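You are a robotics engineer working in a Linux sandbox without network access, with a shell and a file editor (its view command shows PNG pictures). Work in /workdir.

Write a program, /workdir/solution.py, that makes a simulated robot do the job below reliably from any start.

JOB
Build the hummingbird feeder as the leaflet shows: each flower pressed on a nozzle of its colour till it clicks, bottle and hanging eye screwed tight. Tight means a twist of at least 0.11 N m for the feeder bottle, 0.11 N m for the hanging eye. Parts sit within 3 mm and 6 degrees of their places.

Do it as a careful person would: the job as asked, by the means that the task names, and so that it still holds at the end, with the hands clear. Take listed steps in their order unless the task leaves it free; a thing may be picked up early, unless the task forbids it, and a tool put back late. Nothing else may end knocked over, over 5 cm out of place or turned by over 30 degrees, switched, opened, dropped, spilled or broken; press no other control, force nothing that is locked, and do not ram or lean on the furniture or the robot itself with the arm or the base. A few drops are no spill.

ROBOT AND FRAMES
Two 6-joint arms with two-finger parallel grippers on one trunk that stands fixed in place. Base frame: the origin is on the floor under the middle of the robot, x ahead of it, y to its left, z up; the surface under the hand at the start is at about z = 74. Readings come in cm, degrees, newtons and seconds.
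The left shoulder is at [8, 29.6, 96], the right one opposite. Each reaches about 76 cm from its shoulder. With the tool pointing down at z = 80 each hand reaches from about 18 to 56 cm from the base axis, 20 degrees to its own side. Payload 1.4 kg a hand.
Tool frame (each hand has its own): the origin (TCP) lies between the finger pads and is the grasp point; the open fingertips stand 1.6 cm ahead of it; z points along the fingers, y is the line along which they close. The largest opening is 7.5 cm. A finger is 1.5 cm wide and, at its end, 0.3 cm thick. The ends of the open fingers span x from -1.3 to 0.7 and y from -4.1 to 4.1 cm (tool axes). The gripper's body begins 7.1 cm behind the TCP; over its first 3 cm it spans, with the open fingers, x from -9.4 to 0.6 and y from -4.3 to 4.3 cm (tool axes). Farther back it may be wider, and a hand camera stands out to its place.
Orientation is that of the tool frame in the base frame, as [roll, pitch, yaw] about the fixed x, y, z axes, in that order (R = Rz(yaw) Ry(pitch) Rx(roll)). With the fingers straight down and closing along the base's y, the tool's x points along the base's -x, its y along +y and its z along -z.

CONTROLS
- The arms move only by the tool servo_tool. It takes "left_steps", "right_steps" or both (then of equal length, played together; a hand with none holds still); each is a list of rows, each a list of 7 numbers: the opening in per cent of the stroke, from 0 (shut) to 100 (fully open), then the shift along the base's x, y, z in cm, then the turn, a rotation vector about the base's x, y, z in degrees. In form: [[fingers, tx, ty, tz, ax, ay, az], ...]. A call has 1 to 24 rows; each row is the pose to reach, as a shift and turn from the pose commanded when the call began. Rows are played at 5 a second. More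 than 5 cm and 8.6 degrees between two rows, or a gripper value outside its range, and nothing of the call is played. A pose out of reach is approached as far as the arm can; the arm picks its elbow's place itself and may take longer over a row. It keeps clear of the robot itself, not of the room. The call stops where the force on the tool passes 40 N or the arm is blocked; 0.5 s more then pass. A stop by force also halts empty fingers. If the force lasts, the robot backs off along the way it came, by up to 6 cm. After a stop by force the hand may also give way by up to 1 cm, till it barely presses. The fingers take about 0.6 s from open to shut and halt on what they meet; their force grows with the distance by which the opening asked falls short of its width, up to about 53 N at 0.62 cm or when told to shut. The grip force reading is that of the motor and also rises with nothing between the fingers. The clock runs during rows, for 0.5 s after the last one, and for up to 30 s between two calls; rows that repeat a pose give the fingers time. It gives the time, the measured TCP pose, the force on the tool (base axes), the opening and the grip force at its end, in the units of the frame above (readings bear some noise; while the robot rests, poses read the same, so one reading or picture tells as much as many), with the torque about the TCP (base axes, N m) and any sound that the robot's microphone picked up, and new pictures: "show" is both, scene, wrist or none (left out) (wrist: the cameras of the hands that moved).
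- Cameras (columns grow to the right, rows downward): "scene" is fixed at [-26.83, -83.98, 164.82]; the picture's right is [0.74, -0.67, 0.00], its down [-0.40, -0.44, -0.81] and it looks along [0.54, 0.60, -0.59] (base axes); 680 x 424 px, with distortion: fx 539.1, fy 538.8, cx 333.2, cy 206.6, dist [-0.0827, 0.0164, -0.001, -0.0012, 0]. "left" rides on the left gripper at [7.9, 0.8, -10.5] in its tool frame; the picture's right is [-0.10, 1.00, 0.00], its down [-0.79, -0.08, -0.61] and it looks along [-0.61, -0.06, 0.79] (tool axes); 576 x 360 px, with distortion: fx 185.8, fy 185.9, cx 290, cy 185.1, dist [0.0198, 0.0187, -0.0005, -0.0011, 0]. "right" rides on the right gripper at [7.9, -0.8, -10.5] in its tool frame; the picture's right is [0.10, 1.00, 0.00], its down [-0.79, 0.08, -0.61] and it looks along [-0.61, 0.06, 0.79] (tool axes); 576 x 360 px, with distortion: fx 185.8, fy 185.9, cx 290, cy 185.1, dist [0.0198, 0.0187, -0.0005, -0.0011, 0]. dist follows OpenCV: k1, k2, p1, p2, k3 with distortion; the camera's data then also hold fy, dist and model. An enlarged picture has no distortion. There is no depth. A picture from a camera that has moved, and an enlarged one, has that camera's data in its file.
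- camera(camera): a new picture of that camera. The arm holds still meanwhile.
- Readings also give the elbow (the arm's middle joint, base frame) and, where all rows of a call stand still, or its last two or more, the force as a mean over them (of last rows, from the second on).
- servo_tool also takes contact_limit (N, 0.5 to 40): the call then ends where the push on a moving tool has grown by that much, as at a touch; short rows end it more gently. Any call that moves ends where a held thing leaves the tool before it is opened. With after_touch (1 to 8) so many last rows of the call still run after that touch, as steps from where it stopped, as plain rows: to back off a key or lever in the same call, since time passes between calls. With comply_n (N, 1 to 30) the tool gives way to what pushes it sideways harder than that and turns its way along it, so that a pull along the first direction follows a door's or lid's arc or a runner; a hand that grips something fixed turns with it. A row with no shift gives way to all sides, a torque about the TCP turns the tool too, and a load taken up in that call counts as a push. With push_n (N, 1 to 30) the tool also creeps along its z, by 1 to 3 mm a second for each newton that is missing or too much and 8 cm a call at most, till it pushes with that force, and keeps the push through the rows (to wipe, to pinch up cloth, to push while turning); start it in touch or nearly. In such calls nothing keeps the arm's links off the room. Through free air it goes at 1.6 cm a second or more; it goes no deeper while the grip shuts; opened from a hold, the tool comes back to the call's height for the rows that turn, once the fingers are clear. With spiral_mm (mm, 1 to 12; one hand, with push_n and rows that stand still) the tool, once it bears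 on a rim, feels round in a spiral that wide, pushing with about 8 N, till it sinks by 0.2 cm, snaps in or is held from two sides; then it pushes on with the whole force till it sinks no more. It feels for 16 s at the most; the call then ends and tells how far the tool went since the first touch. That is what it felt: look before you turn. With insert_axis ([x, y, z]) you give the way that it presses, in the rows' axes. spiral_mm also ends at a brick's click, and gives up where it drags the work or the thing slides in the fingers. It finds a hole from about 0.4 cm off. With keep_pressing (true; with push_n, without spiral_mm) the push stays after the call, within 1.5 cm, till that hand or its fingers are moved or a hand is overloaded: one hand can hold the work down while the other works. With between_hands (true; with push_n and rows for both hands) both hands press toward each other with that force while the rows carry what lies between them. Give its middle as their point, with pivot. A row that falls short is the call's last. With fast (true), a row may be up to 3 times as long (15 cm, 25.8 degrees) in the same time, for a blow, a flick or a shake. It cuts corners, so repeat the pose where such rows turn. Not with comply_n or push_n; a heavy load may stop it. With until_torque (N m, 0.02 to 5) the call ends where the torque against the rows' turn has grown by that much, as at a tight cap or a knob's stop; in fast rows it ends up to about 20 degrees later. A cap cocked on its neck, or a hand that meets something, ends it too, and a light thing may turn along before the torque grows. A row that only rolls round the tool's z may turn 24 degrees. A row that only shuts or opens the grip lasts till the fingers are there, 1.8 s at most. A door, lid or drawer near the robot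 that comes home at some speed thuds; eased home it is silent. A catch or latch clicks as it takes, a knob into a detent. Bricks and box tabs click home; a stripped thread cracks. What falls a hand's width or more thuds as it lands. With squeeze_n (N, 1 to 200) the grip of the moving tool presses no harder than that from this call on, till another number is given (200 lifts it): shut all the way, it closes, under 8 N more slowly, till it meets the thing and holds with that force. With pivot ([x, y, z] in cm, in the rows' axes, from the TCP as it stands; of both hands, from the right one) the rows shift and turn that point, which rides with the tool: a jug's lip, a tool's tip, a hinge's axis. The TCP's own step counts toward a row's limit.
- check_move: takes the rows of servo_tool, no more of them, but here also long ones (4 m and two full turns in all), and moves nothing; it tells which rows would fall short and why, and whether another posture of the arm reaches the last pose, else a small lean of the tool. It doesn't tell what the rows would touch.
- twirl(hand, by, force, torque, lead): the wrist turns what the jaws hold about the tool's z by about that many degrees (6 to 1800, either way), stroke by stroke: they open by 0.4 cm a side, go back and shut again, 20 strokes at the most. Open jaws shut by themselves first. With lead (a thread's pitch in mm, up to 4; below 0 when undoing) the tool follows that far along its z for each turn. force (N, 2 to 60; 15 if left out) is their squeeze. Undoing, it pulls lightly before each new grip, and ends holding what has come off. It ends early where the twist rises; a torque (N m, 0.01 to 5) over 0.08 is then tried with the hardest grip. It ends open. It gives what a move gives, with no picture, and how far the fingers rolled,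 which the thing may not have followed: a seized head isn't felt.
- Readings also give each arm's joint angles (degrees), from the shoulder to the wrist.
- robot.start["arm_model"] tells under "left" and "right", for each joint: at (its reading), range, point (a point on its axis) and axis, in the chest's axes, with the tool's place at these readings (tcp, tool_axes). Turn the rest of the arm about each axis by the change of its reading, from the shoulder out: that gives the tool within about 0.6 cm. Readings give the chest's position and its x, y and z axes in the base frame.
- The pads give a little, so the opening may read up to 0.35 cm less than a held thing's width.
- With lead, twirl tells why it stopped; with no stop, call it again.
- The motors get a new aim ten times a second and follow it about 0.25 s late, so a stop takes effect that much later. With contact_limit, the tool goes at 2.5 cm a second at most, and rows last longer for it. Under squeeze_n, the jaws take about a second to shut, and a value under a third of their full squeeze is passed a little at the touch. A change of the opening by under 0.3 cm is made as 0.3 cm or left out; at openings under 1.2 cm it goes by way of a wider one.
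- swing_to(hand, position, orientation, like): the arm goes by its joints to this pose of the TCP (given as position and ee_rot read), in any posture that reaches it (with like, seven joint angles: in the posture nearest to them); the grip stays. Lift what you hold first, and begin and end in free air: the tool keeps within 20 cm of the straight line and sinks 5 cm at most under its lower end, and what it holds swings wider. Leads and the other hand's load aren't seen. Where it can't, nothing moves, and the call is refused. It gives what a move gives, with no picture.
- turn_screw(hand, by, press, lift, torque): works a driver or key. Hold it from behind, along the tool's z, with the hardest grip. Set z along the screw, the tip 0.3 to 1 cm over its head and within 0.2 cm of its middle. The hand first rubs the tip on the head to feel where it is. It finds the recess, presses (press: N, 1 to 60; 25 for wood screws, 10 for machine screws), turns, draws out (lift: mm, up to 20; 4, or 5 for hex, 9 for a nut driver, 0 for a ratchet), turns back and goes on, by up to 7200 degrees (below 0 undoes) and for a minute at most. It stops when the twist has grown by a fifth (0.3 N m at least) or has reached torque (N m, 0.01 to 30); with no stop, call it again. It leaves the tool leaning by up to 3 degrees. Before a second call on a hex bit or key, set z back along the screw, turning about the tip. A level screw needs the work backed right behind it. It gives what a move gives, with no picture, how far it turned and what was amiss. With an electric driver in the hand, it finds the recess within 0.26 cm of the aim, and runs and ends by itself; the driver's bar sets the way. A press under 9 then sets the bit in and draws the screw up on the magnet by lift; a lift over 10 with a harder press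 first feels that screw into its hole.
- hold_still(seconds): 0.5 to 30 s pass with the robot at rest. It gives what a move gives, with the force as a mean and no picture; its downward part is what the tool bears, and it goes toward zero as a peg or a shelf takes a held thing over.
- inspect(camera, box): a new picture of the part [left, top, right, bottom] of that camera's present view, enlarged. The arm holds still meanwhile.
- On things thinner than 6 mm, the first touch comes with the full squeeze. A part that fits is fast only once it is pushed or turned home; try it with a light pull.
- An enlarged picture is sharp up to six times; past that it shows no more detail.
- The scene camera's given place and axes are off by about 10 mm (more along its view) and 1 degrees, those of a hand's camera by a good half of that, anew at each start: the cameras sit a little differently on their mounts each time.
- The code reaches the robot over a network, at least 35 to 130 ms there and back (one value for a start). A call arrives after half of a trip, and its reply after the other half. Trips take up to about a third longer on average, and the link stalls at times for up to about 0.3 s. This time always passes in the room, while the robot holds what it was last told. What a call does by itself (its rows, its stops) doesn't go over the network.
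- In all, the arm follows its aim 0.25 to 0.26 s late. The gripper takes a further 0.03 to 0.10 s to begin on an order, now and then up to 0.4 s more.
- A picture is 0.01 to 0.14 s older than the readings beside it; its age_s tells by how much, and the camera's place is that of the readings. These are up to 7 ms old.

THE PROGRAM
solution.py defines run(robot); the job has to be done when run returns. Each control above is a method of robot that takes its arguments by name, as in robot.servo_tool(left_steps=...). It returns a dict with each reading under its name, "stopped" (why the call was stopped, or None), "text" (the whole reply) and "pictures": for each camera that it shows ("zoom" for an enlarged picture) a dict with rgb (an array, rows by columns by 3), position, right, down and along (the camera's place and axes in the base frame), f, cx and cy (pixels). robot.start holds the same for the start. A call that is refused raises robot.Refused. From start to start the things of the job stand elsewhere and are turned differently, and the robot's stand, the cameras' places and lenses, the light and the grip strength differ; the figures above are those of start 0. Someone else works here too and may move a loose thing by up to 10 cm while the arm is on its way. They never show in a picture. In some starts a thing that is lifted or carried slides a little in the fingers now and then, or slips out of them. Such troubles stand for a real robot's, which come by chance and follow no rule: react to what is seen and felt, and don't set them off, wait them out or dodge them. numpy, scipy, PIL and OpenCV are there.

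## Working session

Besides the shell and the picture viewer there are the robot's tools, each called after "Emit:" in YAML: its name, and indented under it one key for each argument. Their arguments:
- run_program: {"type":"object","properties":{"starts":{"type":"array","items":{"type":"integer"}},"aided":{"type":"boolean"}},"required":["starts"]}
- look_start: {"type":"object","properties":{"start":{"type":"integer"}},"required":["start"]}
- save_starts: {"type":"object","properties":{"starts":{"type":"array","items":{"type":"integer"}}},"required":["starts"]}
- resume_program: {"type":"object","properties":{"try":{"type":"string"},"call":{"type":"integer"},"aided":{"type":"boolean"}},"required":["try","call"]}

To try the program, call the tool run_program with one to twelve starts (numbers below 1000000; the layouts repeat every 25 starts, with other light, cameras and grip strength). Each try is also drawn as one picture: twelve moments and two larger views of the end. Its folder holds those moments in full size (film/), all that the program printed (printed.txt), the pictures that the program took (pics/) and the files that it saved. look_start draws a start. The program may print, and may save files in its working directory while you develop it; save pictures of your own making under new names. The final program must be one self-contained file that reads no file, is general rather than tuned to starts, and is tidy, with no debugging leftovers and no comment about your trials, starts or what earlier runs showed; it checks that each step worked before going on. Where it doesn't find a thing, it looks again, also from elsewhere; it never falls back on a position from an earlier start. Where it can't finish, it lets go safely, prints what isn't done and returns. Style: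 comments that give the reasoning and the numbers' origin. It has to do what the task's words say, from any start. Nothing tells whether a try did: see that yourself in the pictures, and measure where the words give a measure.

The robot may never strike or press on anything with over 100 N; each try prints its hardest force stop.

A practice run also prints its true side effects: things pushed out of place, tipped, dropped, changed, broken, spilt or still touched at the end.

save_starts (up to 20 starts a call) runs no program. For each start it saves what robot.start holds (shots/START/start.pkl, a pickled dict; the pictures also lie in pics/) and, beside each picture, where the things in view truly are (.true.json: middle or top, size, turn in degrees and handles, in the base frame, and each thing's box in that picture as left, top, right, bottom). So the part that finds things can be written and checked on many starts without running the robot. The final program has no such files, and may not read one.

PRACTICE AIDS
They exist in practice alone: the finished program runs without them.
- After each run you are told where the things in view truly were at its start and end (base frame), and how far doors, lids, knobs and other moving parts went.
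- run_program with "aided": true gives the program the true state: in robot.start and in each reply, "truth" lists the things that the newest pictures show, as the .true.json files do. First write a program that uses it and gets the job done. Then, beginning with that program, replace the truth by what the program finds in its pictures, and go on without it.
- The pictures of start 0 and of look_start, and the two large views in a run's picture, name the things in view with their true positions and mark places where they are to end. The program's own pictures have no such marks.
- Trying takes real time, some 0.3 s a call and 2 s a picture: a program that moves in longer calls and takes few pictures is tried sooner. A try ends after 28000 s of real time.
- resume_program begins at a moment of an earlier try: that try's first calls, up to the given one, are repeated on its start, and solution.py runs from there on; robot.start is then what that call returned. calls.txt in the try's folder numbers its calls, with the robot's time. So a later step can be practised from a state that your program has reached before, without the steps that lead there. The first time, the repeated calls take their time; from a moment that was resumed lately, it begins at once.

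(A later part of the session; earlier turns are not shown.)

```bash
cd /workdir && cat src/70_handling.py
```

```text
# ------------------------------------------------------ picking and placing

# The middle of the pads' tips in the tool frame.
PAD_TIP = np.array([-0.15, 0, 1.52])
# Beyond these tilts the palm (negative) or the camera (positive) meets the table.
TILTS = (0, 10, -10, 20, -20, 30, -30, 38, -38, 44, 48, 52)
# Where a part is taken when it stands, lies or is upside down: height on its axis, width there,
# how far the tips go past that point, and how far above it the hand waits and looks.
FLOWER_GRIPS = [(1.78, 3.11, .8, 3.2), (1.78, 3.11, .8, 3.6), (.4, 1.8, .8, 3.2)]
GRIPS = {BASIN: [(4.4, 3.18, 1.3, 3.8)], COVER: [(1.3, 4.5, .65, 3.2)], HOOD: [(2.85, 2.7, .65, 3.2)],
         CUP: [(1.3, 4.4, .8, 3.2), (.95, 4.4, .9, 4.2), (.6, 4.4, .8, 3.2)],
         YELLOW_FLOWER: FLOWER_GRIPS, WHITE_FLOWER: FLOWER_GRIPS,
         BOTTLE: [(9.9, 5.6, 1.2, 3.6), (8.5, 5.6, .9, 4.9)], EYE: [(2.69, .82, .9, 2.8), (.55, 2.45, .6, 3.2)]}
# With the cover on, only the end of the basin's post stands free.
POST_END = (5.1, 3.18, .45, 3.2)
# Squeeze in N: firm, as the parts are rigid and are pressed or twisted in the same grip.
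SQUEEZE = 40
# How high the gripped place stands above the table on a part that lies.
LYING_TOPS = {BOTTLE: 5.62, CUP: 4.46, YELLOW_FLOWER: 3.0, WHITE_FLOWER: 3.0}
# How far a held thing may shift and turn in the fingers on one way.
SLIDE = np.array([.15, .05, .15, 1.5, 2.5, 1.5])
# Tilts and rolls for a thing that is too far off for a grasp. The arm reaches furthest with the hand
# almost level, and then the hand has to lie on its side to keep the camera off the table.
LEVEL_HAND, STEEP_HAND = ((67, 64, 60), (90, -90)), ((20, 30, 40, 50), (0, 90, -90))
# A petal is pinched with the tips this far from the flower's axis and this high over its foot: the lower
# finger just meets the tube, and comes up under the petal before the upper one can push it off.
PETAL_PINCH, PETAL_HEIGHT = 0.3, 1.5
# The first opening keeps that finger off the table. Small steps and a soft squeeze do not flick the flower away.
PETAL_OPENINGS, PETAL_SQUEEZE = (1.9, 1.55, 1.2, .87, .54), 7
# A push in N that is sure to keep a touch, in spite of the joints' friction.
LIGHT_PUSH = 2.5
# The feeder is built where the right hand can still turn the eye on its top, and both hands
# reach its nozzles. The basin's perch and a finger's room make the radius that is kept clear.
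SITE_RADIUS = 11.5


class Grasp:
    """The fingers closing along `across` on a thing, tilted about that line from pointing `down`."""

    def __init__(self, thing, grip, down, across, tilt):
        height, self.width, depth, self.rise = grip
        point, down = apply(thing.pose(), height * UP), unit(down - across * (across @ down))
        R = rot(-tilt * across) @ np.c_[np.cross(across, down), across, down]
        self.thing, self.point, self.opening = thing, height * UP, min(FULL_GAP, self.width + 1.5)
        self.held = inverse(pose(point - R @ (PAD_TIP - depth * UP), R)) @ thing.pose()
        # The tilt that the tool has when it holds the thing upright.
        self.slant = np.degrees(np.arctan2(-self.held[0, 2], -self.held[2, 2]))

    @property
    def T(self):
        return self.thing.pose() @ inverse(self.held)


def grasps(thing, tilts=TILTS, covered=False):
    """The ways to take a thing as it stands or lies."""
    T, part = thing.pose(), thing.part
    axis = T[:3, 2]
    if abs(axis[2]) > 0.8:
        # A flower sits firmly with one petal on one pad and two on the other; the eye by its flats.
        step = {72: 36, 180: 180}.get(part.period, 15)
        grip, down = POST_END if covered else GRIPS[part][0 if axis[2] > 0 else -1], -axis * np.sign(axis[2])
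        lines = [T[:3, :3] @ rz(turn)[:, 0] for turn in range(0, 360, step)]
    else:
        leans = range(-30, 31, 10) if part is BOTTLE else [0]
        grip, down = GRIPS[part][:2][-1], -UP
        lines = [sign * rot(axis * lean) @ unit(np.cross(UP, axis)) for lean in leans for sign in (1, -1)]
    return [Grasp(thing, grip, down, across, tilt) for across in lines for tilt in tilts]


def end_grasps(thing):
    """The ways to take the lying eye by its two ends: the only far-reaching ones if it lies across the arm."""
    axis = thing.pose()[:3, 2]
    if thing.part is not EYE or abs(axis[2]) > 0.8:
        return []
    # The ring's end may be down on the table, so the tips go as low as they can.
    grip = (1.95, 4.15, thing.middle[2] - TABLE_Z - 0.55, 3.2)
    return [Grasp(thing, grip, -UP, sign * unit(axis * [1, 1, 0]), tilt) for sign in (1, -1) for tilt in TILTS]


def backed_off(T, rise):
    """The tool drawn back, half along its fingers and half upwards, by about `rise` in height."""
    way = UP - T[:3, 2]
    return shifted(T, way * rise / max(way[2], 1.5))


def lowest_tip(R):
    """The way from the TCP to the lowest edge of the shut fingertips, for the tool axes R."""
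    corners = finger_points(0)
    corners = corners[corners[:, 2] > 1.5] @ R.T
    return corners[corners[:, 2] < corners[:, 2].min() + 0.1].mean(0)


def stretched_hands(bearing, tilts, rolls):
    return [hand_axes(bearing + swing, tilt) @ rz(roll)
            for swing in range(-24, 25, 8) for tilt in tilts for roll in rolls]


def steady_rests(part):
    """The ways in which a part is set down, the best first; the eye is too shaky on its foot."""
    return RESTS[part][:0:-1] if part is EYE else RESTS[part]


def crest(thing):
    """The place on a thing on which the fingertips bear to draw it."""
    part, T = thing.part, thing.pose()
    if abs(T[2, 2]) > 0.8:
        return np.r_[thing.middle[:2], apply(T, part.skin)[:, 2].max()]
    if part is EYE:
        # Its round foot would roll out from under them, so they bear on its ring, which lies flat or on its edge.
        return apply(T, GRIPS[EYE][0][0] * UP) + (0.3 if abs(T[2, 0]) > 0.7 else 1.4) * UP
    return np.r_[apply(T, GRIPS[part][1][0] * UP)[:2], TABLE_Z + LYING_TOPS[part]]


def spun(T, step=15):
    return [T @ pose(R=rz(spin)) for spin in range(0, 360, step)]


class Goal:
    """Where a thing shall go: any of some `seats` in the frame of its host (None for the table).

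    It is clear of the host at `clear` above its seat. `slants` is the range of Grasp.slant that will do.
    """

    def __init__(self, host, seats, clear=0.5, slants=(-180, 180)):
        self.host, self.seats, self.clear, self.slants = host, seats, clear, slants

    def pose(self, seat, height=0.0):
        raised = shifted(seat, height * UP)
        return raised if self.host is None else self.host.pose() @ raised


class Handling(Survey):

    def __init__(self, robot):
        super().__init__(robot)
        self.site = None
        # After a failure, chance enters the choices, so that the same thing is not tried again.
        self.whim = 0.0

    def choose(self, arm, options, gaps, most=np.inf):
        """The best (cost, anything) of (tool poses, anything) options, or None.

        The arm must reach all poses of an option with room round hand and forearm. `gaps` lists
        (points of the tool frame, obstacles) that may come closer than that in the first pose.
        """
        rough = []
        for poses, extra in options:
            q = joints_for(arm.side, poses[0])
            if leeway(q) > -6:
                tilt = angle_between(poses[0][:3, 2], -UP)
                # A stretched arm sags, and answers poorly to small steps.
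                cost = tilt ** 2 / 60 + 0.04 * abs(q[5]) + 0.05 * abs(q[4]) + 0.5 * max(0, 60 - q[2])
                rough.append((cost + self.whim * self.random.random(), poses, extra))
        best, obstacles = None, self.obstacles(arm)
        for cost, poses, extra in sorted(rough, key=lambda option: option[0]):
            if cost >= most:
                break
            joints = np.array([arm.joints(T, 1, 0) for T in poses])
            spare = min(map(leeway, joints))
            # With the elbow almost straight, its friction alone can read as a force that stops the arm.
            cost += 1.5 * max(0, 8 - spare) + max(0, 45 - joints[:, 2].min()) ** 2 / 6
            if spare < 2 or cost >= most:
                continue
            body = min(self.room(arm, T, obstacles).min() for T in poses)
            tips = min(distance_to(near, apply(poses[0], points)) for points, near in gaps)
            cost += 15 * max(0, 1.2 - body) + 15 * max(0, 0.8 - tips)
            if body > 0.35 and tips > 0.15 and apply(poses[0], gaps[0][0])[:, 2].min() > TABLE_Z + 0.2 and cost < most:
                best, most = (cost, extra), cost
        return best

    def choose_grasp(self, arm, options, most=np.inf):
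        gaps = [(finger_points(options[0].opening), self.obstacles(arm, [options[0].thing]))]
        return self.choose(arm, [([g.T, backed_off(g.T, g.rise)], g) for g in options], gaps, most)

    def choose_seat(self, arm, thing, held, width, goal, most=np.inf):
        """The best (cost, seat) for a thing that has the pose `held` in the tool frame."""
        hosts = self.family(goal.host) if goal.host else []
        gaps = [(finger_points(width + 1.2), self.obstacles(arm, self.family(thing))),
                (apply(held, thing.part.skin), self.obstacles(arm, self.family(thing) + hosts))]
        options = [([goal.pose(seat, h) @ inverse(held) for h in (0, goal.clear + 1.5)], seat) for seat in goal.seats]
        return self.choose(arm, options, gaps, most)

    def plan(self, thing, goal, options):
        """The best (arm, grasp) with which a thing can be both taken and brought to a goal, or None."""
        groups = {}
        for grasp in options:
            if goal.slants[0] <= grasp.slant <= goal.slants[1]:
                groups.setdefault(round(grasp.slant / 4), []).append(grasp)
        best, most = None, np.inf
        for key in sorted(groups, key=abs):
            for arm in self.arms:
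                taking = self.choose_grasp(arm, groups[key], most)
                if taking:
                    cost, grasp = taking
                    placing = self.choose_seat(arm, thing, grasp.held, grasp.width, goal, most - cost)
                    if placing:
                        best, most = (arm, grasp), cost + placing[0]
        return best

    def see(self, arm, thing):
        """Measure a thing on the table, or the feeder, from the hand that is over it."""
        if self.look(arm.camera, thing):
            return
        view, family = self.picture(arm.camera), self.family(thing)
        others_seen = self.measure_all(view, [t for t in family if t is not thing])
        if not self.measure(view, thing):
            (thing if others_seen else family[0]).lose()
            raise Trouble(f'the {thing.name} is not where it was')

    def approach(self, arm, thing, T, rise):
        """Look at a thing from `rise` above the tool pose T, where the hand harms nothing if it has been moved."""
        above = backed_off(T, rise)
        if length(arm.place - above[:3, 3]) > 3 and leeway(arm.joints(above)) > 0:
            self.travel(arm, above)
            if thing not in self.measure_all(self.picture(arm.camera), self.things):
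                self.see(arm, thing)

    def see_held(self, arm, share=1.0):
        """Measure how the thing sits in the fingers, allowing for more and more of a slide."""
        for share in (share, 2.5, 5):
            arm.held.unsettle(SLIDE * share)
            if self.look(arm.camera, arm.held):
                return
        raise Trouble(f'the {arm.held.name} does not sit in the {arm.side} hand as it did')

    def close_on(self, arm, grasp):
        """Bring the open fingers round a thing from just above it, and shut them."""
        thing = grasp.thing
        arm.descend(grasp.T)
        if length(arm.place - grasp.T[:3, 3]) > 0.6:
            raise Trouble(f'the fingers met something beside the {thing.name}')
        arm.grip(0, squeeze_n=SQUEEZE)
        if arm.gap < EMPTY_GAP:
            thing.lose()
        if abs(arm.gap - grasp.width + 0.1) > 0.45:
            raise Trouble(f'the fingers closed to {arm.gap} cm on the {thing.name}')
        # Closing centres the thing between the pads, and may rock one that lies.
        held, upright = inverse(arm.pose()) @ thing.pose(), abs(thing.pose()[2, 2]) > 0.8
        held[1, 3] -= apply(held, grasp.point)[1]
        thing.put(arm, held, [.05, .06, .05, .5, .5, 3] if upright else [.1, .06, .1, 4, 2, 4])
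        arm.held, arm.width = thing, grasp.width

    def hover(self, arm, grasp):
        """Wait with open fingers just above a grasp, and correct it by what the hand's camera shows."""
        self.travel(arm, backed_off(grasp.T, grasp.rise))
        for _ in range(3):
            self.see(arm, grasp.thing)
            hover = backed_off(grasp.T, grasp.rise)
            miss = length(arm.place - hover[:3, 3])
            if miss > 2.5 or min(leeway(arm.joints(T)) for T in (grasp.T, hover)) < -1:
                raise Trouble(f'the {grasp.thing.name} is not where its grasp was planned')
            arm.settle(hover, grasp.T[:3, 3] - hover[:3, 3])
            if miss < 0.5:
                break
        arm.refuge = hover[:3, 3]

    def pick(self, arm, grasp):
        """Take a thing from the table; false if a closer look shows that this grasp will not do."""
        self.take_turn(arm)
        arm.opening = grasp.opening
        self.approach(arm, grasp.thing, grasp.T, grasp.rise + 5)
        if not self.choose_grasp(arm, [grasp]):
            return False
        self.hover(arm, grasp)
        self.close_on(arm, grasp)
        arm.withdraw()
        self.see_held(arm)
        return True

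    def take(self, thing, goal):
        """Get a thing into a hand so that it can be brought to a goal; returns that arm.

        If no grasp suits both ends, the thing is first put down in a better place or position.
        """
        for _ in range(8):
            plan = self.plan(thing, goal, grasps(thing, covered=self.cover.parent is thing))
            if plan is None:
                self.fetch(thing)
            elif self.pick(*plan):
                return plan[0]
        raise Trouble(f'no way is found to take the {thing.name}')

    def holding(self, arm, goal, seat, height):
        """The tool pose that holds the thing `height` above a seat."""
        return goal.pose(seat, height) @ inverse(arm.held.local())

    def carry(self, arm, goal):
        """Carry the held thing to above one of the goal's seats; returns that seat."""
        thing = arm.held
        choice = self.choose_seat(arm, thing, thing.local(), arm.gap, goal)
        if choice is None:
            raise Trouble(f'the {thing.name} cannot be brought to its place as it is held')
        self.travel(arm, self.holding(arm, goal, choice[1], goal.clear + 1.5))
        return choice[1]

    def let_go(self, arm, thing, host, T, deviation):
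        """Take the load off the held thing, believed at T on its host, and open the fingers."""
        thing.put(host, T, deviation)
        arm.held, arm.refuge = None, backed_off(arm.pose(), 3.2)[:3, 3]
        arm.relax()
        arm.grip(arm.gap + 1.2)

    def berths(self, thing, rest):
        """A goal of free places on the table, off the site and within easy reach of a hand."""
        upright, rest = abs(rest[2, 2]) > 0.99, shifted(rest, -apply(rest, thing.about) * [1, 1, 0])
        size = length(apply(rest, thing.part.skin)[:, :2]).max()
        obstacles, spots, seats = self.obstacles(None, [thing]), [], []
        low, high = np.clip(np.add(self.strip, [size / 2, -size / 2]), -46, 46)
        for spot in grid(np.arange(26, 57, 2), np.arange(low, high, 2), [0]):
            arm = min(self.arms, key=lambda arm: arm.distance(spot))
            # At about 36 cm from its foot, an arm can tilt its hand furthest to all sides.
            off, from_site = abs(arm.distance(spot) - 36), length((spot - self.site)[:2])
            room = min(distance_to(obstacles, spot + [[0, 0, TABLE_Z + 1]]), from_site - SITE_RADIUS + 1.5) - size
            if off < (14 if upright else 5) and room > 2:
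                cost = 0.1 * length((spot - thing.middle)[:2]) + 0.3 * off + 2 * max(0, off - 8)
                cost += 2 * max(0, 7 - room) + 0.3 * max(0, 28 - from_site)
                spots.append((cost + self.whim * self.random.random() / 2, arm.bearing(spot), spot))
        for _ in range(4):
            if spots:
                _, bearing, spot = min(spots, key=lambda s: s[0])
                spots = [s for s in spots if length(s[2] - spot) > 7]
                # A lying thing can be stood up unless its foot points at the arm.
                for turn in [0] if upright else (180, 140, -140, 100, -100, 70, -70):
                    seats += spun(pose(spot, rz(bearing + turn)) @ rest, 15 if upright else thing.part.period or 20)
        # A lying thing may have rocked in the fingers; it will rock back when it is let go.
        if thing.part.period and not upright:
            seats = [seat @ pose(R=rz(rock)) for seat in seats for rock in (0, 8, -8)]
        return Goal(None, seats)

    def set_down(self, arm, goal, rest=STANDING):
        """Put the held thing on the table, and see that it stays there."""
        thing = arm.held
        seat = self.carry(arm, goal)
        with contextlib.suppress(Trouble):  # however it sits in the fingers, it has to be put down
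            self.see_held(arm)
        self.measure_all(self.picture(arm.camera), [t for t in self.things if t is not thing])
        arm.settle(self.holding(arm, goal, seat, 1.2), -UP, 0.3)
        # The table's height is known to 3 mm; the soft joints make that a light touch.
        arm.descend(self.holding(arm, goal, seat, -0.2), 0.5)
        seat = shifted(seat, (thing.middle - apply(seat, thing.about)) * [1, 1, 0])
        self.let_go(arm, thing, None, seat, on_table(0.3, 5, abs(rest[2, 2]) > 0.99))
        thing.rests = [rest]
        arm.withdraw()
        if not self.look(arm.camera, thing) and not self.look(self.scene, thing):
            thing.lose()
            raise Trouble(f'the {thing.name} did not stay where it was set down')

    def fetch(self, thing):
        """Bring a thing into easy reach, as upright as one grasp allows."""
        rests, options = steady_rests(thing.part), grasps(thing, covered=self.cover.parent is thing)
        for rest in [rest for rest in rests if rest[2, 2] > thing.pose()[2, 2] - 0.1] or rests:
            goal = self.berths(thing, rest)
            plan = self.plan(thing, goal, options) or self.plan(thing, goal, end_grasps(thing))
            if plan:
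                if self.pick(*plan):
                    self.set_down(plan[0], goal, rest)
                return
        standing_flower = thing in self.flowers and thing.pose()[2, 2] > 0.8
        if not (standing_flower and self.tug(thing)) and not self.drag(thing):
            raise Trouble(f'the {thing.name} is out of reach')

    def pulls(self, thing):
        """(arm, shift) for the free ways on which a thing can be drawn to an arm, the best first."""
        skin, others = apply(thing.pose(), thing.part.skin), self.obstacles(None, [thing])
        arms = sorted(self.arms, key=lambda arm: arm.distance(thing.middle))
        for arm, far, aside in itertools.product(arms, (11, 7, 4), (0, 25, -25, 50, -50)):
            pull = -far * rz(arm.bearing(thing.middle) + aside)[:, 0]
            if min(distance_to(others, skin + pull * share) for share in (0.33, 0.67, 1)) > 0.8:
                yield arm, pull

    def tug(self, flower):
        """Bring a standing flower nearer by a petal's edge, as it tips over if drawn; false if there is no way."""
        petals = apply(flower.pose(), PETAL_HEIGHT * UP)
        gaps = [(finger_points(PETAL_OPENINGS[0]), self.obstacles(None, [flower]))]
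        for arm, pull in self.pulls(flower):
            poses = [pose(petals - PETAL_PINCH * unit(R[:, 2] * [1, 1, 0]) - R @ PAD_TIP, R)
                     for R in stretched_hands(arm.bearing(petals), *LEVEL_HAND)]
            options = [([shifted(T, way + back) for way in (0, pull / 2, pull) for back in (0, -2.2 * T[:3, 2])], T)
                       for T in poses]
            choice = self.choose(arm, options, gaps)
            if choice:
                self.pinch(arm, flower, choice[1], pull)
                return True
        return False

    def pinch(self, arm, flower, T, pull):
        self.take_turn(arm)
        arm.opening, back, planned = PETAL_OPENINGS[0], -2.2 * T[:3, 2], flower.middle

        def seen_pinch():
            self.see(arm, flower)
            if length(flower.middle - planned) > 2.5:
                raise Trouble(f'the {flower.name} is not where its pinch was planned')
            return shifted(T, flower.middle - planned)

        self.approach(arm, flower, T, 8)
        self.travel(arm, shifted(T, flower.middle - planned + back + 2.5 * UP))
        for _ in range(2):
            arm.settle(shifted(seen_pinch(), back), -back, 0.2)
        arm.refuge = arm.place
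        arm.descend(shifted(T, flower.middle - planned + back / 4), 0.5)
        arm.descend(seen_pinch(), 0.3)
        # Until it is set down, the flower may spring out of this grip to anywhere.
        flower.lose()
        for opening in PETAL_OPENINGS[1:]:
            arm.grip(opening, squeeze_n=PETAL_SQUEEZE)
        if arm.gap < PETAL_OPENINGS[-1] + 0.03:
            raise Trouble(f'the fingers missed the petal of the {flower.name}')
        start, arm.refuge = arm.pose(), arm.refuge + pull
        arm.slide(shifted(start, 1.3 * UP), push=0)
        arm.slide(shifted(start, pull + 1.3 * UP), 1.5)
        arm.descend(shifted(start, pull - 0.1 * UP), 0.4)
        flower.put(None, shifted(flower.pose(), (arm.place - start[:3, 3]) * [1, 1, 0]), on_table(0.7, 10))
        arm.grip(PETAL_OPENINGS[0])
        arm.withdraw()
        self.see(arm, flower)

    def drag(self, thing):
        """Lay the shut fingers on a thing and draw it nearer; false if there is no way."""
        top = crest(thing)
        for hand, (arm, pull) in itertools.product((LEVEL_HAND, STEEP_HAND), self.pulls(thing)):
            # The tips press a little beyond the middle, or the friction on the table tips the thing towards the hand.
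            poses = [pose(top - 0.5 * unit(pull) - lowest_tip(R), R) for R in stretched_hands(arm.bearing(top), *hand)]
            options = [([U, backed_off(U, 2.2), shifted(U, pull / 2), shifted(U, pull)], U) for U in poses]
            choice = self.choose(arm, options, [(finger_points(0), self.obstacles(None, [thing]))])
            if choice:
                self.draw(arm, thing, choice[1], pull)
                return True
        return False

    def draw(self, arm, thing, T, pull):
        self.take_turn(arm)
        planned, arm.opening = crest(thing), 2.5
        self.approach(arm, thing, T, 8)
        self.travel(arm, backed_off(shifted(T, crest(thing) - planned), 3))
        self.see(arm, thing)
        T, arm.opening = shifted(T, crest(thing) - planned), 0
        arm.settle(shifted(T, 1.5 * UP), -UP, 0.3)
        arm.refuge = arm.place + UP
        arm.descend(shifted(T, -0.2 * UP), 0.4)
        start = arm.pose()
        arm.slide(start, 0.5, LIGHT_PUSH)
        arm.slide(shifted(start, pull), 0.8, LIGHT_PUSH)
        moved = shifted(thing.pose(), (arm.place - start[:3, 3]) * [1, 1, 0])
        thing.put(None, moved, on_table(1, 20, abs(moved[2, 2]) > 0.8))
        arm.refuge = arm.place + 3.5 * UP
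        arm.relax()
        arm.withdraw()
        arm.grip(2.5)
        self.see(arm, thing)
```

```bash
cd /workdir && cat src/80_assembly.py
```

```text
# ------------------------------------------------------ building the feeder

# For each part on the feeder: the height of its seat on its host, how far above that it is clear
# of the host, and how far above it the post, nozzle or stem meets its hole. All from the shapes.
SEATS = {COVER: (2.62, 2.85, 2.8), YELLOW_FLOWER: (.4, .9, .86), WHITE_FLOWER: (.4, .9, .86), BOTTLE: (4.4, 1.1, 1.02),
         HOOD: (10.35, 6.3, 4.4), CUP: (13.75, 2.9, 2.8), EYE: (15.8, .85, .8)}
# Where the tries aim, along and across the scene camera's line of sight; its errors are mostly along it.
PECKS = [(0, 0), (0, 0), (-.17, 0), (.17, 0), (0, -.17), (0, .17), (-.32, 0), (.32, 0)]
# The turn that takes each thread from its start to its stop.
THREADS = {BOTTLE: 900, EYE: 1090}
STROKE_ROLL = 106
# The twist in N m that counts as tight: the 0.11 asked for, and twice the error of its reading.
TIGHT = 0.15
# The least score of a sighting right on a part's seat, where little else can be.
SEATED_SCORE = 1.25
# Pressing and turning move the feeder by a cm or two. If it is further off its site, someone has moved it.
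DRIFT = 3
TRIES = 14


class Assembly(Handling):

    def __init__(self, robot):
        super().__init__(robot)
        self.turned = {BOTTLE: 0, EYE: 0}
        self.running = {BOTTLE: [], EYE: []}
        self.mounting = None

    def choose_site(self):
        """The place for the feeder that has the fewest things in its way."""
        def cost(spot):
            crowd = sum((1000 if thing is self.dish else 20) + SITE_RADIUS - gap
                        for thing, gap in self.gaps_round(spot).items() if gap < SITE_RADIUS)
            return crowd + abs(self.right.distance(spot) - 33) + 0.5 * self.left.distance(spot)

        # Nearer than this, the command for a hard push on the near nozzles would lie in the platform.
        spots = grid(np.arange(30.5, 36), np.arange(-14, 0), [TABLE_Z])
        spots = spots[(np.abs(self.right.distance(spots) - 32.5) < 2.5) & (self.left.distance(spots) < 46.5)]
        self.site = min(spots, key=cost)

    def gaps_round(self, spot):
        return {t: length((apply(t.pose(), t.part.skin) - spot)[:, :2]).min() for t in self.things
                if t.found and t.parent is None and t is not self.basin}

    def way_to_site(self):
        return (self.site - self.basin.place) * [1, 1, 0]

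    def place_basin(self):
        if self.site is None:
            self.choose_site()
        for _ in range(10):
            thing, gap = min(self.gaps_round(self.site).items(), key=lambda item: item[1])
            if gap < SITE_RADIUS - 1 and thing is not self.dish:
                self.fetch(thing)
        if length(self.way_to_site()) > 1.5:
            goal = Goal(None, spun(pose(self.site)))
            self.set_down(self.take(self.basin, goal), goal)
            self.jostle(0.3)
        if length(self.way_to_site()) > 1.5:
            raise Trouble('the basin is not where it was to go')

    def goal_for(self, thing, host, slants, places=((0, 0, 0),)):
        """The goal of a part's seats on its host; a screwed part is brought to the start of its thread."""
        z, clear, catch = SEATS[thing.part]
        start = catch if thing.part in THREADS else 0
        seats = [seat for place in places for seat in spun(pose([*place[:2], z + start]), 10)]
        return Goal(host, seats, clear - start, slants)

    def see_feeder(self, arm):
        """Measure the feeder and the held part together, from the hand and from the scene camera."""
        feeder, held = self.family(self.basin), [arm.held] if arm.held else []
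        points = np.vstack([apply(t.pose(), t.part.skin) for t in feeder + held])
        views = self.picture(arm.camera), self.picture(self.scene, points)
        for _ in range(2):
            seen = [thing for view in views for thing in self.measure_all(view, feeder + held)]
            if set(seen) & set(feeder):
                return seen
            self.jostle(1.5)
        self.basin.lose()
        raise Trouble('the feeder is not where it was')

    def jostle(self, shift):
        """Allow for the feeder having slid on the table, and the cover on the basin."""
        self.basin.unsettle(on_table(shift, 0))
        if self.cover.parent is self.basin:
            self.cover.unsettle([.04, .04, 0, 0, 0, 8 * shift])

    def offset(self, arm, goal, seat):
        """Where the held part is from its seat: how far beside the seat's axis, and how far up it."""
        height = (arm.held.place - goal.pose(seat)[:3, 3]) @ goal.host.pose()[:3, 2]
        return arm.held.place - goal.pose(seat, height)[:3, 3] + height * UP

    def align(self, arm, goal, seat, aim):
        """Hold the part right over its seat, with its hole just clear of the post, nozzle or stem."""
        _, clear, catch = SEATS[arm.held.part]
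        near = goal.clear - (clear - catch) + 0.65
        for k in range(8):
            self.see_feeder(arm)
            offset = self.offset(arm, goal, seat) - aim
            miss = length(offset[:2])
            if miss > 3:
                raise Trouble('the feeder stands otherwise than it did')
            if k and miss < max(0.1, 0.04 * k) and offset[2] < near + 1:
                return
            # The hood's skirt comes down round the stem only when it is roughly in place.
            arm.settle(shifted(self.holding(arm, goal, seat, near if miss < 1 else goal.clear + 0.6), aim), -UP, 0.08)
            arm.refuge = self.holding(arm, goal, seat, goal.clear + 1.6)[:3, 3]
            self.see_held(arm, 0.2)
        raise Trouble(f'the {arm.held.name} does not come to rest over its seat')

    def mount(self, thing, goal, lower, sure):
        """Aim a part at its post, nozzle or stem and `lower` it until that says that it is on; returns the arm.

        Its height is then known to within `sure`. A part that may be fast on the feeder is let go
        there whatever goes wrong, or the hand would carry the feeder off.
        """
        arm = self.take(thing, goal)
        arm.home, self.mounting = False, (thing, goal)
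        seat = self.carry(arm, goal)
        try:
            for peck in PECKS:
                aim = rz(heading(self.site - self.scene.place)) @ [*peck, 0]
                self.see_held(arm)
                self.align(arm, goal, seat, aim)
                self.jostle(0.1)
                arm.home = lower(arm, goal, seat, aim)
                if arm.home:
                    return arm
                arm.slide(self.holding(arm, goal, seat, goal.clear + 1))
                self.jostle(0.2)
            raise Trouble(f'the {thing.name} does not find its hole')
        finally:
            if arm.home:
                turn = rz(heading((inverse(goal.host.pose()) @ thing.pose())[:3, 0]))
                self.let_go(arm, thing, goal.host, pose(seat[:3, 3], turn), [.06, .06, sure, 1, 1, 3])
                self.jostle(0.3)
                arm.withdraw()

    def height_of(self, arm, thing):
        """How far a part on the feeder is seen above its seat."""
        for _ in range(2):
            seen = [thing in self.see_feeder(arm)] + [self.look(camera, thing) for camera in (arm.camera, self.scene)]
            if any(seen):
                return thing.local()[2, 3] - SEATS[thing.part][0]
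            thing.unsettle([.2, .2, .8, 4, 4, 15])
        thing.lose()
        raise Trouble(f'the {thing.name} is not on the feeder')

    def slip_on(self, arm, goal, seat, aim):
        catch = SEATS[arm.held.part][2]
        arm.descend(shifted(self.holding(arm, goal, seat, catch - 1), aim), 0.3)
        if self.offset(arm, goal, seat)[2] > catch - 0.5:
            return False
        # From here the post or stem leads it.
        arm.descend(shifted(arm.pose(), (-0.2 - self.offset(arm, goal, seat)[2]) * UP), 0.5)
        return self.offset(arm, goal, seat)[2] < 0.6

    def stack(self, thing, host):
        """Lower the cover over the post, or the hood or the cup over the stem."""
        arm = max(self.arms, key=lambda arm: arm.place[0])
        if thing.parent is not host:
            arm = self.mount(thing, self.goal_for(thing, host, (-22, 55)), self.slip_on, 0.25)
        if abs(self.height_of(arm, thing)) > 0.35:
            raise Trouble(f'the {thing.name} is not down on its seat')

    def free_nozzles(self, part):
        taken = [flower.local()[:2, 3] for flower in self.flowers if flower.parent is self.cover]
        places = [nozzle_place(k) for k in range(part is WHITE_FLOWER, 6, 2)]
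        return [place for place in places if all(length(place[:2] - other) > 2 for other in taken)]

    def tell_nozzles(self):
        """A flower is pressed on for good, so look from more places if the nozzles' colours are not yet seen."""
        for arm, lookout in itertools.product(self.arms[::-1], LOOKOUTS):
            if not self.nozzles_told and self.look_out(arm, lookout):
                self.see_feeder(arm)
        if not self.nozzles_told:
            self.cover.lose()
            raise Trouble('no nozzles are seen on the basin')

    def straighten(self, arm, goal, seat):
        """A flower that has turned in the fingers jams on its nozzle, so turn the hand till it is upright again."""
        arm.relax()
        self.jostle(0.3)
        self.see_held(arm, 2.5)
        self.see_feeder(arm)
        if not self.choose_seat(arm, arm.held, arm.held.local(), arm.gap, Goal(goal.host, [seat])):
            raise Trouble(f'the {arm.held.name} has turned too far in the fingers')
        arm.slide(self.holding(arm, goal, seat, self.offset(arm, goal, seat)[2]), 0.3, LIGHT_PUSH, eased=True)

    def press_on(self, arm, goal, seat, aim):
        """Push the flower down its nozzle, harder and harder until it clicks; nothing else shows that it is fast."""
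        arm.slide(shifted(self.holding(arm, goal, seat, 0.2), aim), 0.3, push=5)
        for push in (11, 17, 23, 29):
            if arm.home or self.offset(arm, goal, seat)[2] > 0.6:
                break
            arm.slide(arm.pose(), 0.5, push)
            if not arm.home:
                self.straighten(arm, goal, seat)
        return arm.home

    def fit_flower(self, part, count):
        """Press flowers of one colour on their nozzles until `count` of them are on."""
        loose = [flower for flower in self.flowers if flower.part is part and flower.parent is None]
        if 3 - len(loose) >= count:
            return
        if length(self.way_to_site()) > DRIFT:
            self.place_basin()
        if self.cover.parent is not self.basin:
            self.stack(self.cover, self.basin)
        self.tell_nozzles()
        flower = min(loose, key=lambda flower: min(arm.distance(flower.place) for arm in self.arms))
        # Held at more of a slant, it would turn in the fingers when pressed.
        goal = self.goal_for(flower, self.cover, (-12, 22), self.free_nozzles(part))
        self.see_feeder(self.mount(flower, goal, self.press_on, 0.03))

    def arc(self, arm, axis, until, step):
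        """Joint readings that turn the upright tool about an upright axis as far as the roll `until`."""
        T, path = arm.pose(), []
        T = pose(axis) @ pose(R=turn_onto(T[:3, 2], -UP)) @ pose(-axis) @ T
        for k in range(40):
            q = arm.joints(pose(axis, rz(step * k)) @ pose(-axis) @ T)
            if k and (q[5] - until) * step > 0:
                break
            path.append(q)
        return path

    def regrip(self, arm, thing):
        """Take a part that sits on its thread from above, with the wrist turned far back."""
        def best_grasp():
            options = [(arm.joints(grasp.T)[5], grasp) for grasp in grasps(thing, [0])]
            return max((option for option in options if option[0] < STROKE_ROLL + 3), key=lambda option: option[0])

        def in_hand(grasp):
            return length(arm.place - grasp.T[:3, 3]) < 1.2 and angle_between(arm.pose()[:3, 2], -UP) < 8

        roll, grasp = best_grasp()
        if in_hand(grasp):
            arm.grip(2 * thing.part.radius + 2.2)
            arm.follow(self.arc(arm, apply(thing.pose(), grasp.point), roll, 18), fast=True)
            if not self.measure_all(self.picture(arm.camera), self.family(thing)):
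                self.see_feeder(arm)
            grasp = best_grasp()[1]
        if in_hand(grasp):
            arm.settle(shifted(grasp.T, 0.3 * UP), -UP, 0.15)
        else:
            if arm.refuge is not None:
                arm.withdraw()
            self.take_turn(arm)
            arm.opening = min(FULL_GAP, 2 * thing.part.radius + 1.8)
            self.hover(arm, grasp)
        self.close_on(arm, grasp)

    def shove(self, arm):
        """Slide a feeder that has been moved back to its site, by the part held on its thread; true if so."""
        start, stand = arm.pose(), self.basin.pose()
        for shift in (self.way_to_site(), 0.6 * self.way_to_site()):
            if length(shift) > DRIFT and leeway(arm.joints(shifted(start, shift), 1, 0)) > -3:
                arm.slide(shifted(start, shift), 0.6, LIGHT_PUSH, eased=True)
                self.basin.put(None, shifted(stand, (arm.place - start[:3, 3]) * [1, 1, 0]), on_table(0.5, 0))
                return True
        return False

    def wind(self, arm, thing, push):
        """Turn the held part clockwise as far as the wrist goes; returns the twists read."""
        path, twists = self.arc(arm, apply(thing.pose(), GRIPS[thing.part][0][0] * UP), -STROKE_ROLL, -7), []
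        arm.follow(path[:1], 1, push)
        for first in range(1, len(path), 6):
            arm.follow(path[first:first + 6], 3, push)
            twists.append(arm.twist)
        self.turned[thing.part] += 7 * (len(path) - 1)
        return twists

    def stroke(self, arm, thing, host, push):
        """Grip a part anew, wind it on and let go of it on its thread, whatever happens; returns the twists read."""
        for shoved in (False, True):
            self.regrip(arm, thing)
            try:
                if shoved or not self.shove(arm):
                    return self.wind(arm, thing, push)
            finally:
                z, _, catch = SEATS[thing.part]
                z += catch * max(0, 1 - self.turned[thing.part] / THREADS[thing.part])
                turn = rz(heading((inverse(host.pose()) @ thing.pose())[:3, 0]))
                self.let_go(arm, thing, host, pose(z * UP, turn), [.03, .03, .15, .3, .3, 4])
                self.jostle(0.35)

    def touch_on(self, arm, goal, seat, aim):
        """Set the part on its thread's start and move it a little: if the thread has taken, the feeder comes along.

        The start of a thread holds a pull of about 3 N, enough for the basin but not for the whole
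        feeder. So the bottle is lifted, and the eye is moved sideways, where a loose one slides on the stem.
        """
        arm.home, T = True, shifted(self.holding(arm, goal, seat, 0), aim)
        for push in (0, LIGHT_PUSH):
            arm.slide(T, 0.25, push, eased=True)
        T, stand, level = arm.pose(), self.basin.pose(), self.offset(arm, goal, seat)[2]
        if arm.held is self.eye:
            aside = unit(T[:3, 1] * [1, 1, 0])
            arm.slide(shifted(T, np.copysign(1.3, aside @ self.way_to_site()) * aside), 0.3, LIGHT_PUSH, eased=True)
        else:
            arm.slide(shifted(T, 1.2 * UP), 0.4, 0, eased=True)
        self.basin.unsettle([.4, .4, .5 * (arm.held is self.bottle), 1, 1, 0])
        try:
            self.see_feeder(arm)
            arm.home = length(self.offset(arm, goal, seat) - level * UP) < 0.4
        finally:
            self.basin.put(None, shifted(stand, (self.basin.place - stand[:3, 3]) * [1, 1, 0]), on_table(0.3, 0))
            if arm.home:
                arm.descend(self.holding(arm, goal, seat, level - 0.1), 0.4)
        if arm.home:
            self.shove(arm)
        return arm.home

    def tighten(self, arm, thing, host):
        """Turn a part stroke by stroke; returns the twist that it took in the last one.

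        The feeder is held by its friction on the table alone, so it turns along once the thread is
        tight, at a twist that grows with the push: about 0.01 N m for each N. Nothing can strip.
        """
        part, twist = thing.part, 0.0
        while self.turned[part] < THREADS[part] - 60:
            early = self.turned[part] < THREADS[part] - 400
            self.running[part] += self.stroke(arm, thing, host, 10) * early
        for push in (20, 24, 27, 30):
            if twist < TIGHT:
                # What the joints' own friction adds to the reading is known from the easy turns.
                twist = np.median(self.stroke(arm, thing, host, push)) - np.median(self.running[part])
        return twist

    def screw(self, thing, host):
        """Screw the bottle on the post, or the eye on the stem."""
        arm, part = self.right, thing.part
        if thing.parent is not host:
            # The bottle is stood up first; the lying eye can only be brought from the side.
            goal = self.goal_for(thing, host, (-12, 12) if part is BOTTLE else (-88, 88))
            self.turned[part], self.running[part] = 0, []
            self.height_of(self.mount(thing, goal, self.touch_on, 0.1), thing)
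        # From now on the feeder's turn on the table is not known, and no longer matters.
        for rider in self.flowers + [self.cover]:
            rider.tracked = False
        twist = self.tighten(arm, thing, host)
        arm.grip(2 * part.radius + 2.2)
        arm.refuge = arm.place + GRIPS[part][0][3] * UP
        arm.withdraw()
        thing.unsettle([0, 0, .4, 0, 0, 0])
        height = self.height_of(arm, thing)
        if twist < TIGHT or height > 0.35:
            raise Trouble(f'the {thing.name} takes {twist:.2f} N m and is {height:.1f} cm above its seat')
        print(f'The {thing.name} is tight, at {twist:.2f} N m.')

    def free_hands(self):
        """Take the hands back from whatever they touch, and put down what they hold."""
        for arm in self.arms:
            if arm.held is not None:
                with contextlib.suppress(Trouble):  # the fingers meet if the thing is gone
                    arm.grip(0)
            if arm.refuge is not None:
                arm.relax()
                if arm.held is None:
                    arm.grip(max(arm.opening, arm.gap + 1.2, 3))
                arm.withdraw()
        for arm in self.arms:
            if arm.held is not None:
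                self.update(self.picture(arm.camera))
                self.sweep(self.scene)
                self.put_away(arm)

    def put_away(self, arm):
        """Put the held thing on the table: in a steady rest if the grip allows one, else with the least fall."""
        thing, leaning = arm.held, []
        for hand in (pose(R=hand_axes(0, tilt)) for tilt in TILTS):
            T = hand @ thing.local()
            lowest = min(apply(T, thing.part.skin)[:, 2].min(), apply(hand, finger_points(FULL_GAP))[:, 2].min() - 0.4)
            leaning.append(pose((TABLE_Z + T[2, 3] - lowest) * UP, rz(-heading(T[:3, 2])) @ T[:3, :3]))
        for rest in steady_rests(thing.part) + sorted(leaning, key=lambda rest: apply(rest, thing.about)[2]):
            goal = self.berths(thing, rest)
            if self.choose_seat(arm, thing, thing.local(), arm.gap, goal):
                return self.set_down(arm, goal, rest)
        raise Trouble(f'no place is found for the {thing.name}')

    def look_on_seat(self, camera, thing, goal):
        """A part that has left the hand may have dropped over its post or stem."""
        T = goal.pose(goal.seats[0])
        view = self.picture(camera, apply(T, thing.part.skin))
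        score, U, _ = sighting(view, thing.part, pose(T[2, 3] * UP), apply(T, thing.about), self.bodies(camera))
        if score > SEATED_SCORE and length(np.subtract(*view.pixels([U[:3, 3], T[:3, 3]]))) < view.scale(T[:3, 3]):
            turn = rz(heading((inverse(goal.host.pose()) @ U)[:3, 0]))
            thing.put(goal.host, pose(goal.seats[0][:3, 3], turn), [.06, .06, .4, 1, 1, 10])

    def recover(self):
        """After a failure: hands back and empty, and every part found again."""
        self.nozzles_told = False
        self.free_hands()
        for camera in [arm.camera for arm in self.arms if arm.place[0] > 22] + [self.scene]:
            if camera is not self.scene:
                self.update(self.picture(camera))
            if self.mounting and self.mounting[0] in self.missing() and self.mounting[0] not in self.flowers:
                self.look_on_seat(camera, *self.mounting)
        self.sweep(self.scene)
        self.hunt()

    def steps(self):
        """The leaflet's steps, in its order."""
        return [('finding the parts', self.survey),
                ('basin', self.place_basin),
                ('cover', self.stack, self.cover, self.basin),
                *[(f'{part.name} {count}', self.fit_flower, part, count)
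                  for part in (YELLOW_FLOWER, WHITE_FLOWER) for count in (1, 2, 3)],
                ('bottle', self.screw, self.bottle, self.basin),
                ('hood', self.stack, self.hood, self.bottle),
                ('ant cup', self.stack, self.cup, self.bottle),
                ('hanging eye', self.screw, self.eye, self.bottle)]

    def attempt(self, name, step, *arguments):
        """Do a step, trying again after each failure; false if it cannot be done."""
        vain_hunts = 0
        for tries in range(TRIES):
            self.whim = 4.0 * tries
            try:
                if tries:
                    self.recover()
                step(*arguments)
                return True
            except (Trouble, self.robot.Refused, np.linalg.LinAlgError) as trouble:
                print(f'{name}: {trouble}')
                vain_hunts += isinstance(trouble, Gone)
            if vain_hunts == 2:
                break
        return False

    def clear_hands(self):
        for tries in range(3):
            self.whim = 10.0 * tries
            try:
                self.free_hands()
                for arm in sorted(self.arms, key=lambda arm: -arm.place[0]):
                    self.park(arm)
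                return
            except Trouble as trouble:
                print(f'clearing the hands: {trouble}')


def run(robot):
    job = Assembly(robot)
    steps = job.steps()
    while steps and job.attempt(*steps[0]):
        steps.pop(0)
    job.clear_hands()
    print('Not done: ' + ', '.join(step[0] for step in steps) if steps else 'The feeder is built.')
```

```bash
cd /workdir && dev/pp 3 520 056_start44:363,364,370,450; dev/rg 056_start44 352 372 200 | head -70
```

```text
      fit[352] left basin n155 q0.78 s1.8 d[-0.27  0.02 -0.14  0.1   0.07 -0.27] sd[0.17 0.16 0.19] -> [0.03 0.1  0.09]
      fit[352] left cover n149 q0.73 s1.6 d[ 0.03  0.08 -0.04 -0.15 -0.04  0.1 ] sd[0.07 0.13 0.1 ] -> [0.02 0.1  0.06]
      fit[352] left hood n62 q0.78 s1.3 d[ 0.09 -0.02  0.19 -0.13 -0.09  0.06] sd[0.16 0.23 0.18] -> [0.11 0.22 0.09]
      fit[352] left yellow flower n0 q0.00 s0.0 d[0. 0. 0. 0. 0. 0.] sd[0.05 0.12 0.09] -> 0
      fit[352] left white flower n82 q0.76 s0.9 d[ 0.01  0.04 -0.02 -0.16  0.01 -0.01] sd[0.05 0.12 0.08] -> [0.02 0.11 0.07]
      fit[352] left white flower n91 q0.79 s1.7 d[ 0.15  0.3   0.05  0.02 -0.02 -0.02] sd[0.16 0.18 0.11] -> [0.06 0.03 0.1 ]
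      fit[352] left yellow flower n74 q0.80 s0.5 d[ 0.    0.   -0.02 -0.04 -0.05 -0.01] sd[0.05 0.12 0.08] -> [0.03 0.12 0.06]
      fit[352] left ant cup n14 q0.29 s0.8 d[-0.   -0.    0.08 -0.06  0.03 -0.  ] sd[0.09 0.22 0.12] -> [0.07 0.22 0.1 ]
      fit[352] left bottle n21 q0.37 s0.4 d[ 0.01  0.01  0.04 -0.05  0.01 -0.01] sd[0.14 0.17 0.12] -> [0.13 0.17 0.11]
      fit[352] left hanging eye n45 q0.75 s0.4 d[-0.   -0.01  0.02  0.05 -0.    0.02] sd[0.06 0.16 0.1 ] -> [0.04 0.16 0.08]
      fit[352] left cover n122 q0.73 s0.6 d[ 0.01  0.03 -0.03 -0.1   0.03  0.35] sd[0.09 0.15 0.09] -> [0.03 0.11 0.07]
   [353] l n3 at[39.43 18.15 79.65] off[ 0.3  -0.45  0.71] F[-0.5, -1.0, 1.8] T[-0.01, 0.03, 0.02] g4.64  
      fit[354] left white flower n158 q0.82 s1.8 d[-0.04  0.15  0.11 -0.02 -0.11  0.34] sd[0.12 0.1  0.11] -> [0.04 0.02 0.06]
   [355] l n8 at[39.34 18.31 79.45] off[0.38 0.11 0.47] F[0.0, 1.5, 0.7] T[-0.06, 0.03, -0.1] g4.64  
   [356] l n8 at[39.35 18.28 79.51] off[0.38 0.14 0.5 ] F[-0.4, 1.2, 2.4] T[-0.05, -0.01, -0.02] g4.64  
   [357] l n8 at[39.48 18.17 76.42] off[0.31 0.09 0.59] F[0.0, 0.4, 1.8] T[0.0, 0.03, -0.02] g4.64  
   [358] l n3 at[39.43 18.21 76.3 ] off[0.26 0.12 0.46] F[1.4, 1.3, 2.3] T[-0.04, 0.09, -0.01] g2.94 {'squeeze_n': 40} 
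  [358] close_on left white flower slant10 tilt10 at[40 18 76] gap 2.94
   [359] l n6 at[39.28 18.27 79.62] off[-0.33  0.35 -0.69] F[2.4, -0.1, -2.2] T[-0.05, -0.02, -0.04] g2.94  
      fit[360] left white flower n145 q0.46 s0.4 d[-0.02  0.02 -0.03 -0.15 -0.36  0.72] sd[0.15 0.1  0.17] -> [0.06 0.03 0.07]
   [361] l n16 at[25.26 -8.22 81.96] off[0.3  0.11 0.5 ] F[-1.3, 4.3, 0.6] T[-0.05, -0.01, 0.02] g2.94  
  [361] carry left  q[-65  41  82  43   0  -3] tilt10 slid[ 0.03  0.01  0.02 -0.12 -0.38 -0.71]
      fit[362] left white flower n146 q0.50 s0.3 d[-0.01  0.03  0.03  0.16 -0.01 -0.15] sd[0.09 0.16 0.17] -> [0.03 0.06 0.06]
      fit[363] left basin n174 q0.69 s1.0 d[-0.07  0.04 -0.08 -0.05  0.15  0.02] sd[0.12 0.13 0.13] -> [0.02 0.01 0.03]
      fit[363] left cover n206 q0.63 s1.3 d[-0.09 -0.    0.03  0.06 -0.15 -0.36] sd[0.08 0.09 0.09] -> [0.02 0.02 0.04]
      fit[363] left yellow flower n80 q0.28 s0.5 d[ 0.   -0.02  0.    0.06  0.03  0.05] sd[0.06 0.06 0.08] -> [0.04 0.03 0.07]
      fit[363] left white flower n78 q0.33 s0.4 d[ 0.   -0.02  0.    0.02  0.02  0.1 ] sd[0.07 0.06 0.08] -> [0.05 0.03 0.07]
      fit[363] left white flower n76 q0.56 s0.5 d[-0.01 -0.   -0.02  0.05  0.01 -0.08] sd[0.05 0.08 0.08] -> [0.03 0.07 0.07]
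      fit[363] left yellow flower n87 q0.85 s0.4 d[-0.02 -0.01  0.    0.   -0.07 -0.06] sd[0.07 0.06 0.07] -> [0.06 0.04 0.06]
      fit[363] left yellow flower n24 q0.48 s0.1 d[-0.    0.   -0.01  0.01 -0.02 -0.01] sd[0.06 0.07 0.08] -> [0.05 0.06 0.07]
      fit[363] left white flower n65 q0.07 s0.3 d[-0.01 -0.01  0.    0.   -0.01 -0.04] sd[0.07 0.06 0.07] -> [0.06 0.06 0.07]
      fit[364] scene basin n241 q0.75 s0.9 d[-0.   -0.13 -0.19  0.05  0.07 -0.  ] sd[0.04 0.18 0.28] -> [0.01 0.06 0.1 ]
      fit[364] scene cover n394 q0.81 s1.7 d[ 0.02  0.22  0.38  0.02 -0.03  0.01] sd[0.05 0.19 0.28] -> [0.01 0.06 0.09]
      fit[364] scene white flower n60 q0.53 s0.8 d[ 0.03 -0.02  0.02 -0.12  0.05 -0.04] sd[0.06 0.2  0.28] -> [0.02 0.18 0.27]
      fit[364] scene yellow flower n97 q0.23 s0.2 d[-0.    0.01  0.03  0.03  0.01  0.01] sd[0.04 0.17 0.28] -> [0.02 0.17 0.27]
      fit[364] scene white flower n100 q0.28 s0.5 d[ 0.02 -0.    0.02  0.18 -0.04 -0.13] sd[0.05 0.17 0.28] -> [0.02 0.16 0.27]
      fit[364] scene yellow flower n100 q0.71 s1.0 d[ 0.02  0.06  0.11 -0.07 -0.04 -0.07] sd[0.04 0.18 0.28] -> [0.03 0.17 0.26]
      fit[364] scene yellow flower n29 q0.23 s0.3 d[ 0.01  0.01  0.01 -0.    0.01  0.02] sd[0.04 0.2  0.28] -> [0.03 0.19 0.27]
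      fit[364] scene white flower n102 q0.03 s0.2 d[ 0.01 -0.   -0.01  0.04  0.02  0.02] sd[0.04 0.19 0.28] -> [0.04 0.19 0.27]
   [365] l n6 at[25.38 -8.48 81.5 ] off[ 0.6  -0.26  1.43] F[0.0, 3.2, 4.2] T[0.05, 0.02, 0.0] g2.94  
   [366] l n8 at[25.4  -8.5  81.47] off[ 0.67 -0.39  1.61] F[2.1, -2.4, 6.4] T[0.17, 0.11, -0.01] g2.94  
   [367] l n10 at[25.37 -8.59 81.45] off[ 0.68 -0.55  1.73] F[1.9, -2.5, 7.1] T[0.14, 0.11, -0.04] g2.94  
   [368] l n10 at[25.37 -8.48 81.42] off[ 0.71 -0.5   1.78] F[1.1, 1.5, 7.9] T[0.06, 0.15, -0.05] g2.94  
      fit[369] left white flower n147 q0.50 s0.3 d[0.   0.   0.   0.18 0.03 0.06] sd[0.04 0.07 0.08] -> [0.02 0.05 0.05]
      fit[370] left basin n171 q0.68 s1.7 d[-0.08  0.01 -0.16  0.    0.15  0.01] sd[0.1  0.11 0.11] -> [0.02 0.01 0.03]
      fit[370] left cover n209 q0.65 s1.3 d[-0.07  0.02 -0.01 -0.01 -0.02 -0.01] sd[0.06 0.06 0.08] -> [0.02 0.02 0.04]
      fit[370] left yellow flower n79 q0.23 s0.2 d[-0.01  0.   -0.    0.05  0.02  0.  ] sd[0.05 0.05 0.07] -> [0.03 0.03 0.06]
      fit[370] left white flower n79 q0.36 s0.3 d[-0.01 -0.01 -0.01 -0.03  0.02  0.1 ] sd[0.06 0.05 0.07] -> [0.05 0.03 0.06]
      fit[370] left white flower n77 q0.51 s0.3 d[-0.    0.   -0.01  0.02  0.01 -0.03] sd[0.04 0.07 0.07] -> [0.03 0.06 0.06]
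      fit[370] left yellow flower n84 q0.86 s0.8 d[-0.02 -0.   -0.03  0.03 -0.09 -0.03] sd[0.06 0.06 0.07] -> [0.06 0.03 0.05]
      fit[370] left yellow flower n28 q0.66 s0.4 d[-0.01  0.01 -0.02  0.03 -0.01 -0.02] sd[0.06 0.06 0.07] -> [0.05 0.06 0.06]
      fit[370] left white flower n63 q0.04 s0.3 d[ 0.   -0.01  0.01 -0.    0.02 -0.  ] sd[0.06 0.06 0.07] -> [0.06 0.06 0.06]
      fit[371] scene basin n235 q0.80 s0.9 d[-0.01 -0.11 -0.16  0.05  0.02 -0.  ] sd[0.03 0.18 0.28] -> [0.01 0.05 0.09]
      fit[371] scene cover n394 q0.81 s1.4 d[-0.01  0.23  0.38  0.02 -0.02  0.05] sd[0.03 0.18 0.28] -> [0.01 0.06 0.09]
      fit[371] scene yellow flower n97 q0.21 s0.5 d[-0.01  0.02  0.04  0.03  0.02  0.03] sd[0.03 0.17 0.28] -> [0.02 0.17 0.27]
      fit[371] scene white flower n100 q0.24 s0.4 d[ 0.01  0.01  0.02  0.15 -0.02 -0.07] sd[0.05 0.17 0.28] -> [0.02 0.16 0.27]
      fit[371] scene white flower n60 q0.53 s0.6 d[ 0.01 -0.    0.04  0.    0.02  0.01] sd[0.05 0.19 0.27] -> [0.02 0.18 0.27]
      fit[371] scene yellow flower n100 q0.70 s0.8 d[ 0.01  0.06  0.11 -0.07 -0.03 -0.04] sd[0.04 0.18 0.27] -> [0.03 0.17 0.26]
      fit[371] scene yellow flower n24 q0.29 s0.4 d[ 0.01  0.01  0.01  0.   -0.01  0.01] sd[0.04 0.2  0.27] -> [0.03 0.19 0.27]
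      fit[371] scene white flower n102 q0.04 s0.2 d[ 0.   -0.01 -0.01  0.04  0.01  0.  ] sd[0.04 0.19 0.27] -> [0.03 0.19 0.27]
   [372] l n9 at[25.43 -8.49 81.52] off[ 0.83 -0.56  1.99] F[0.6, 2.3, 7.5] T[0.1, 0.05, -0.01] g2.94  
```

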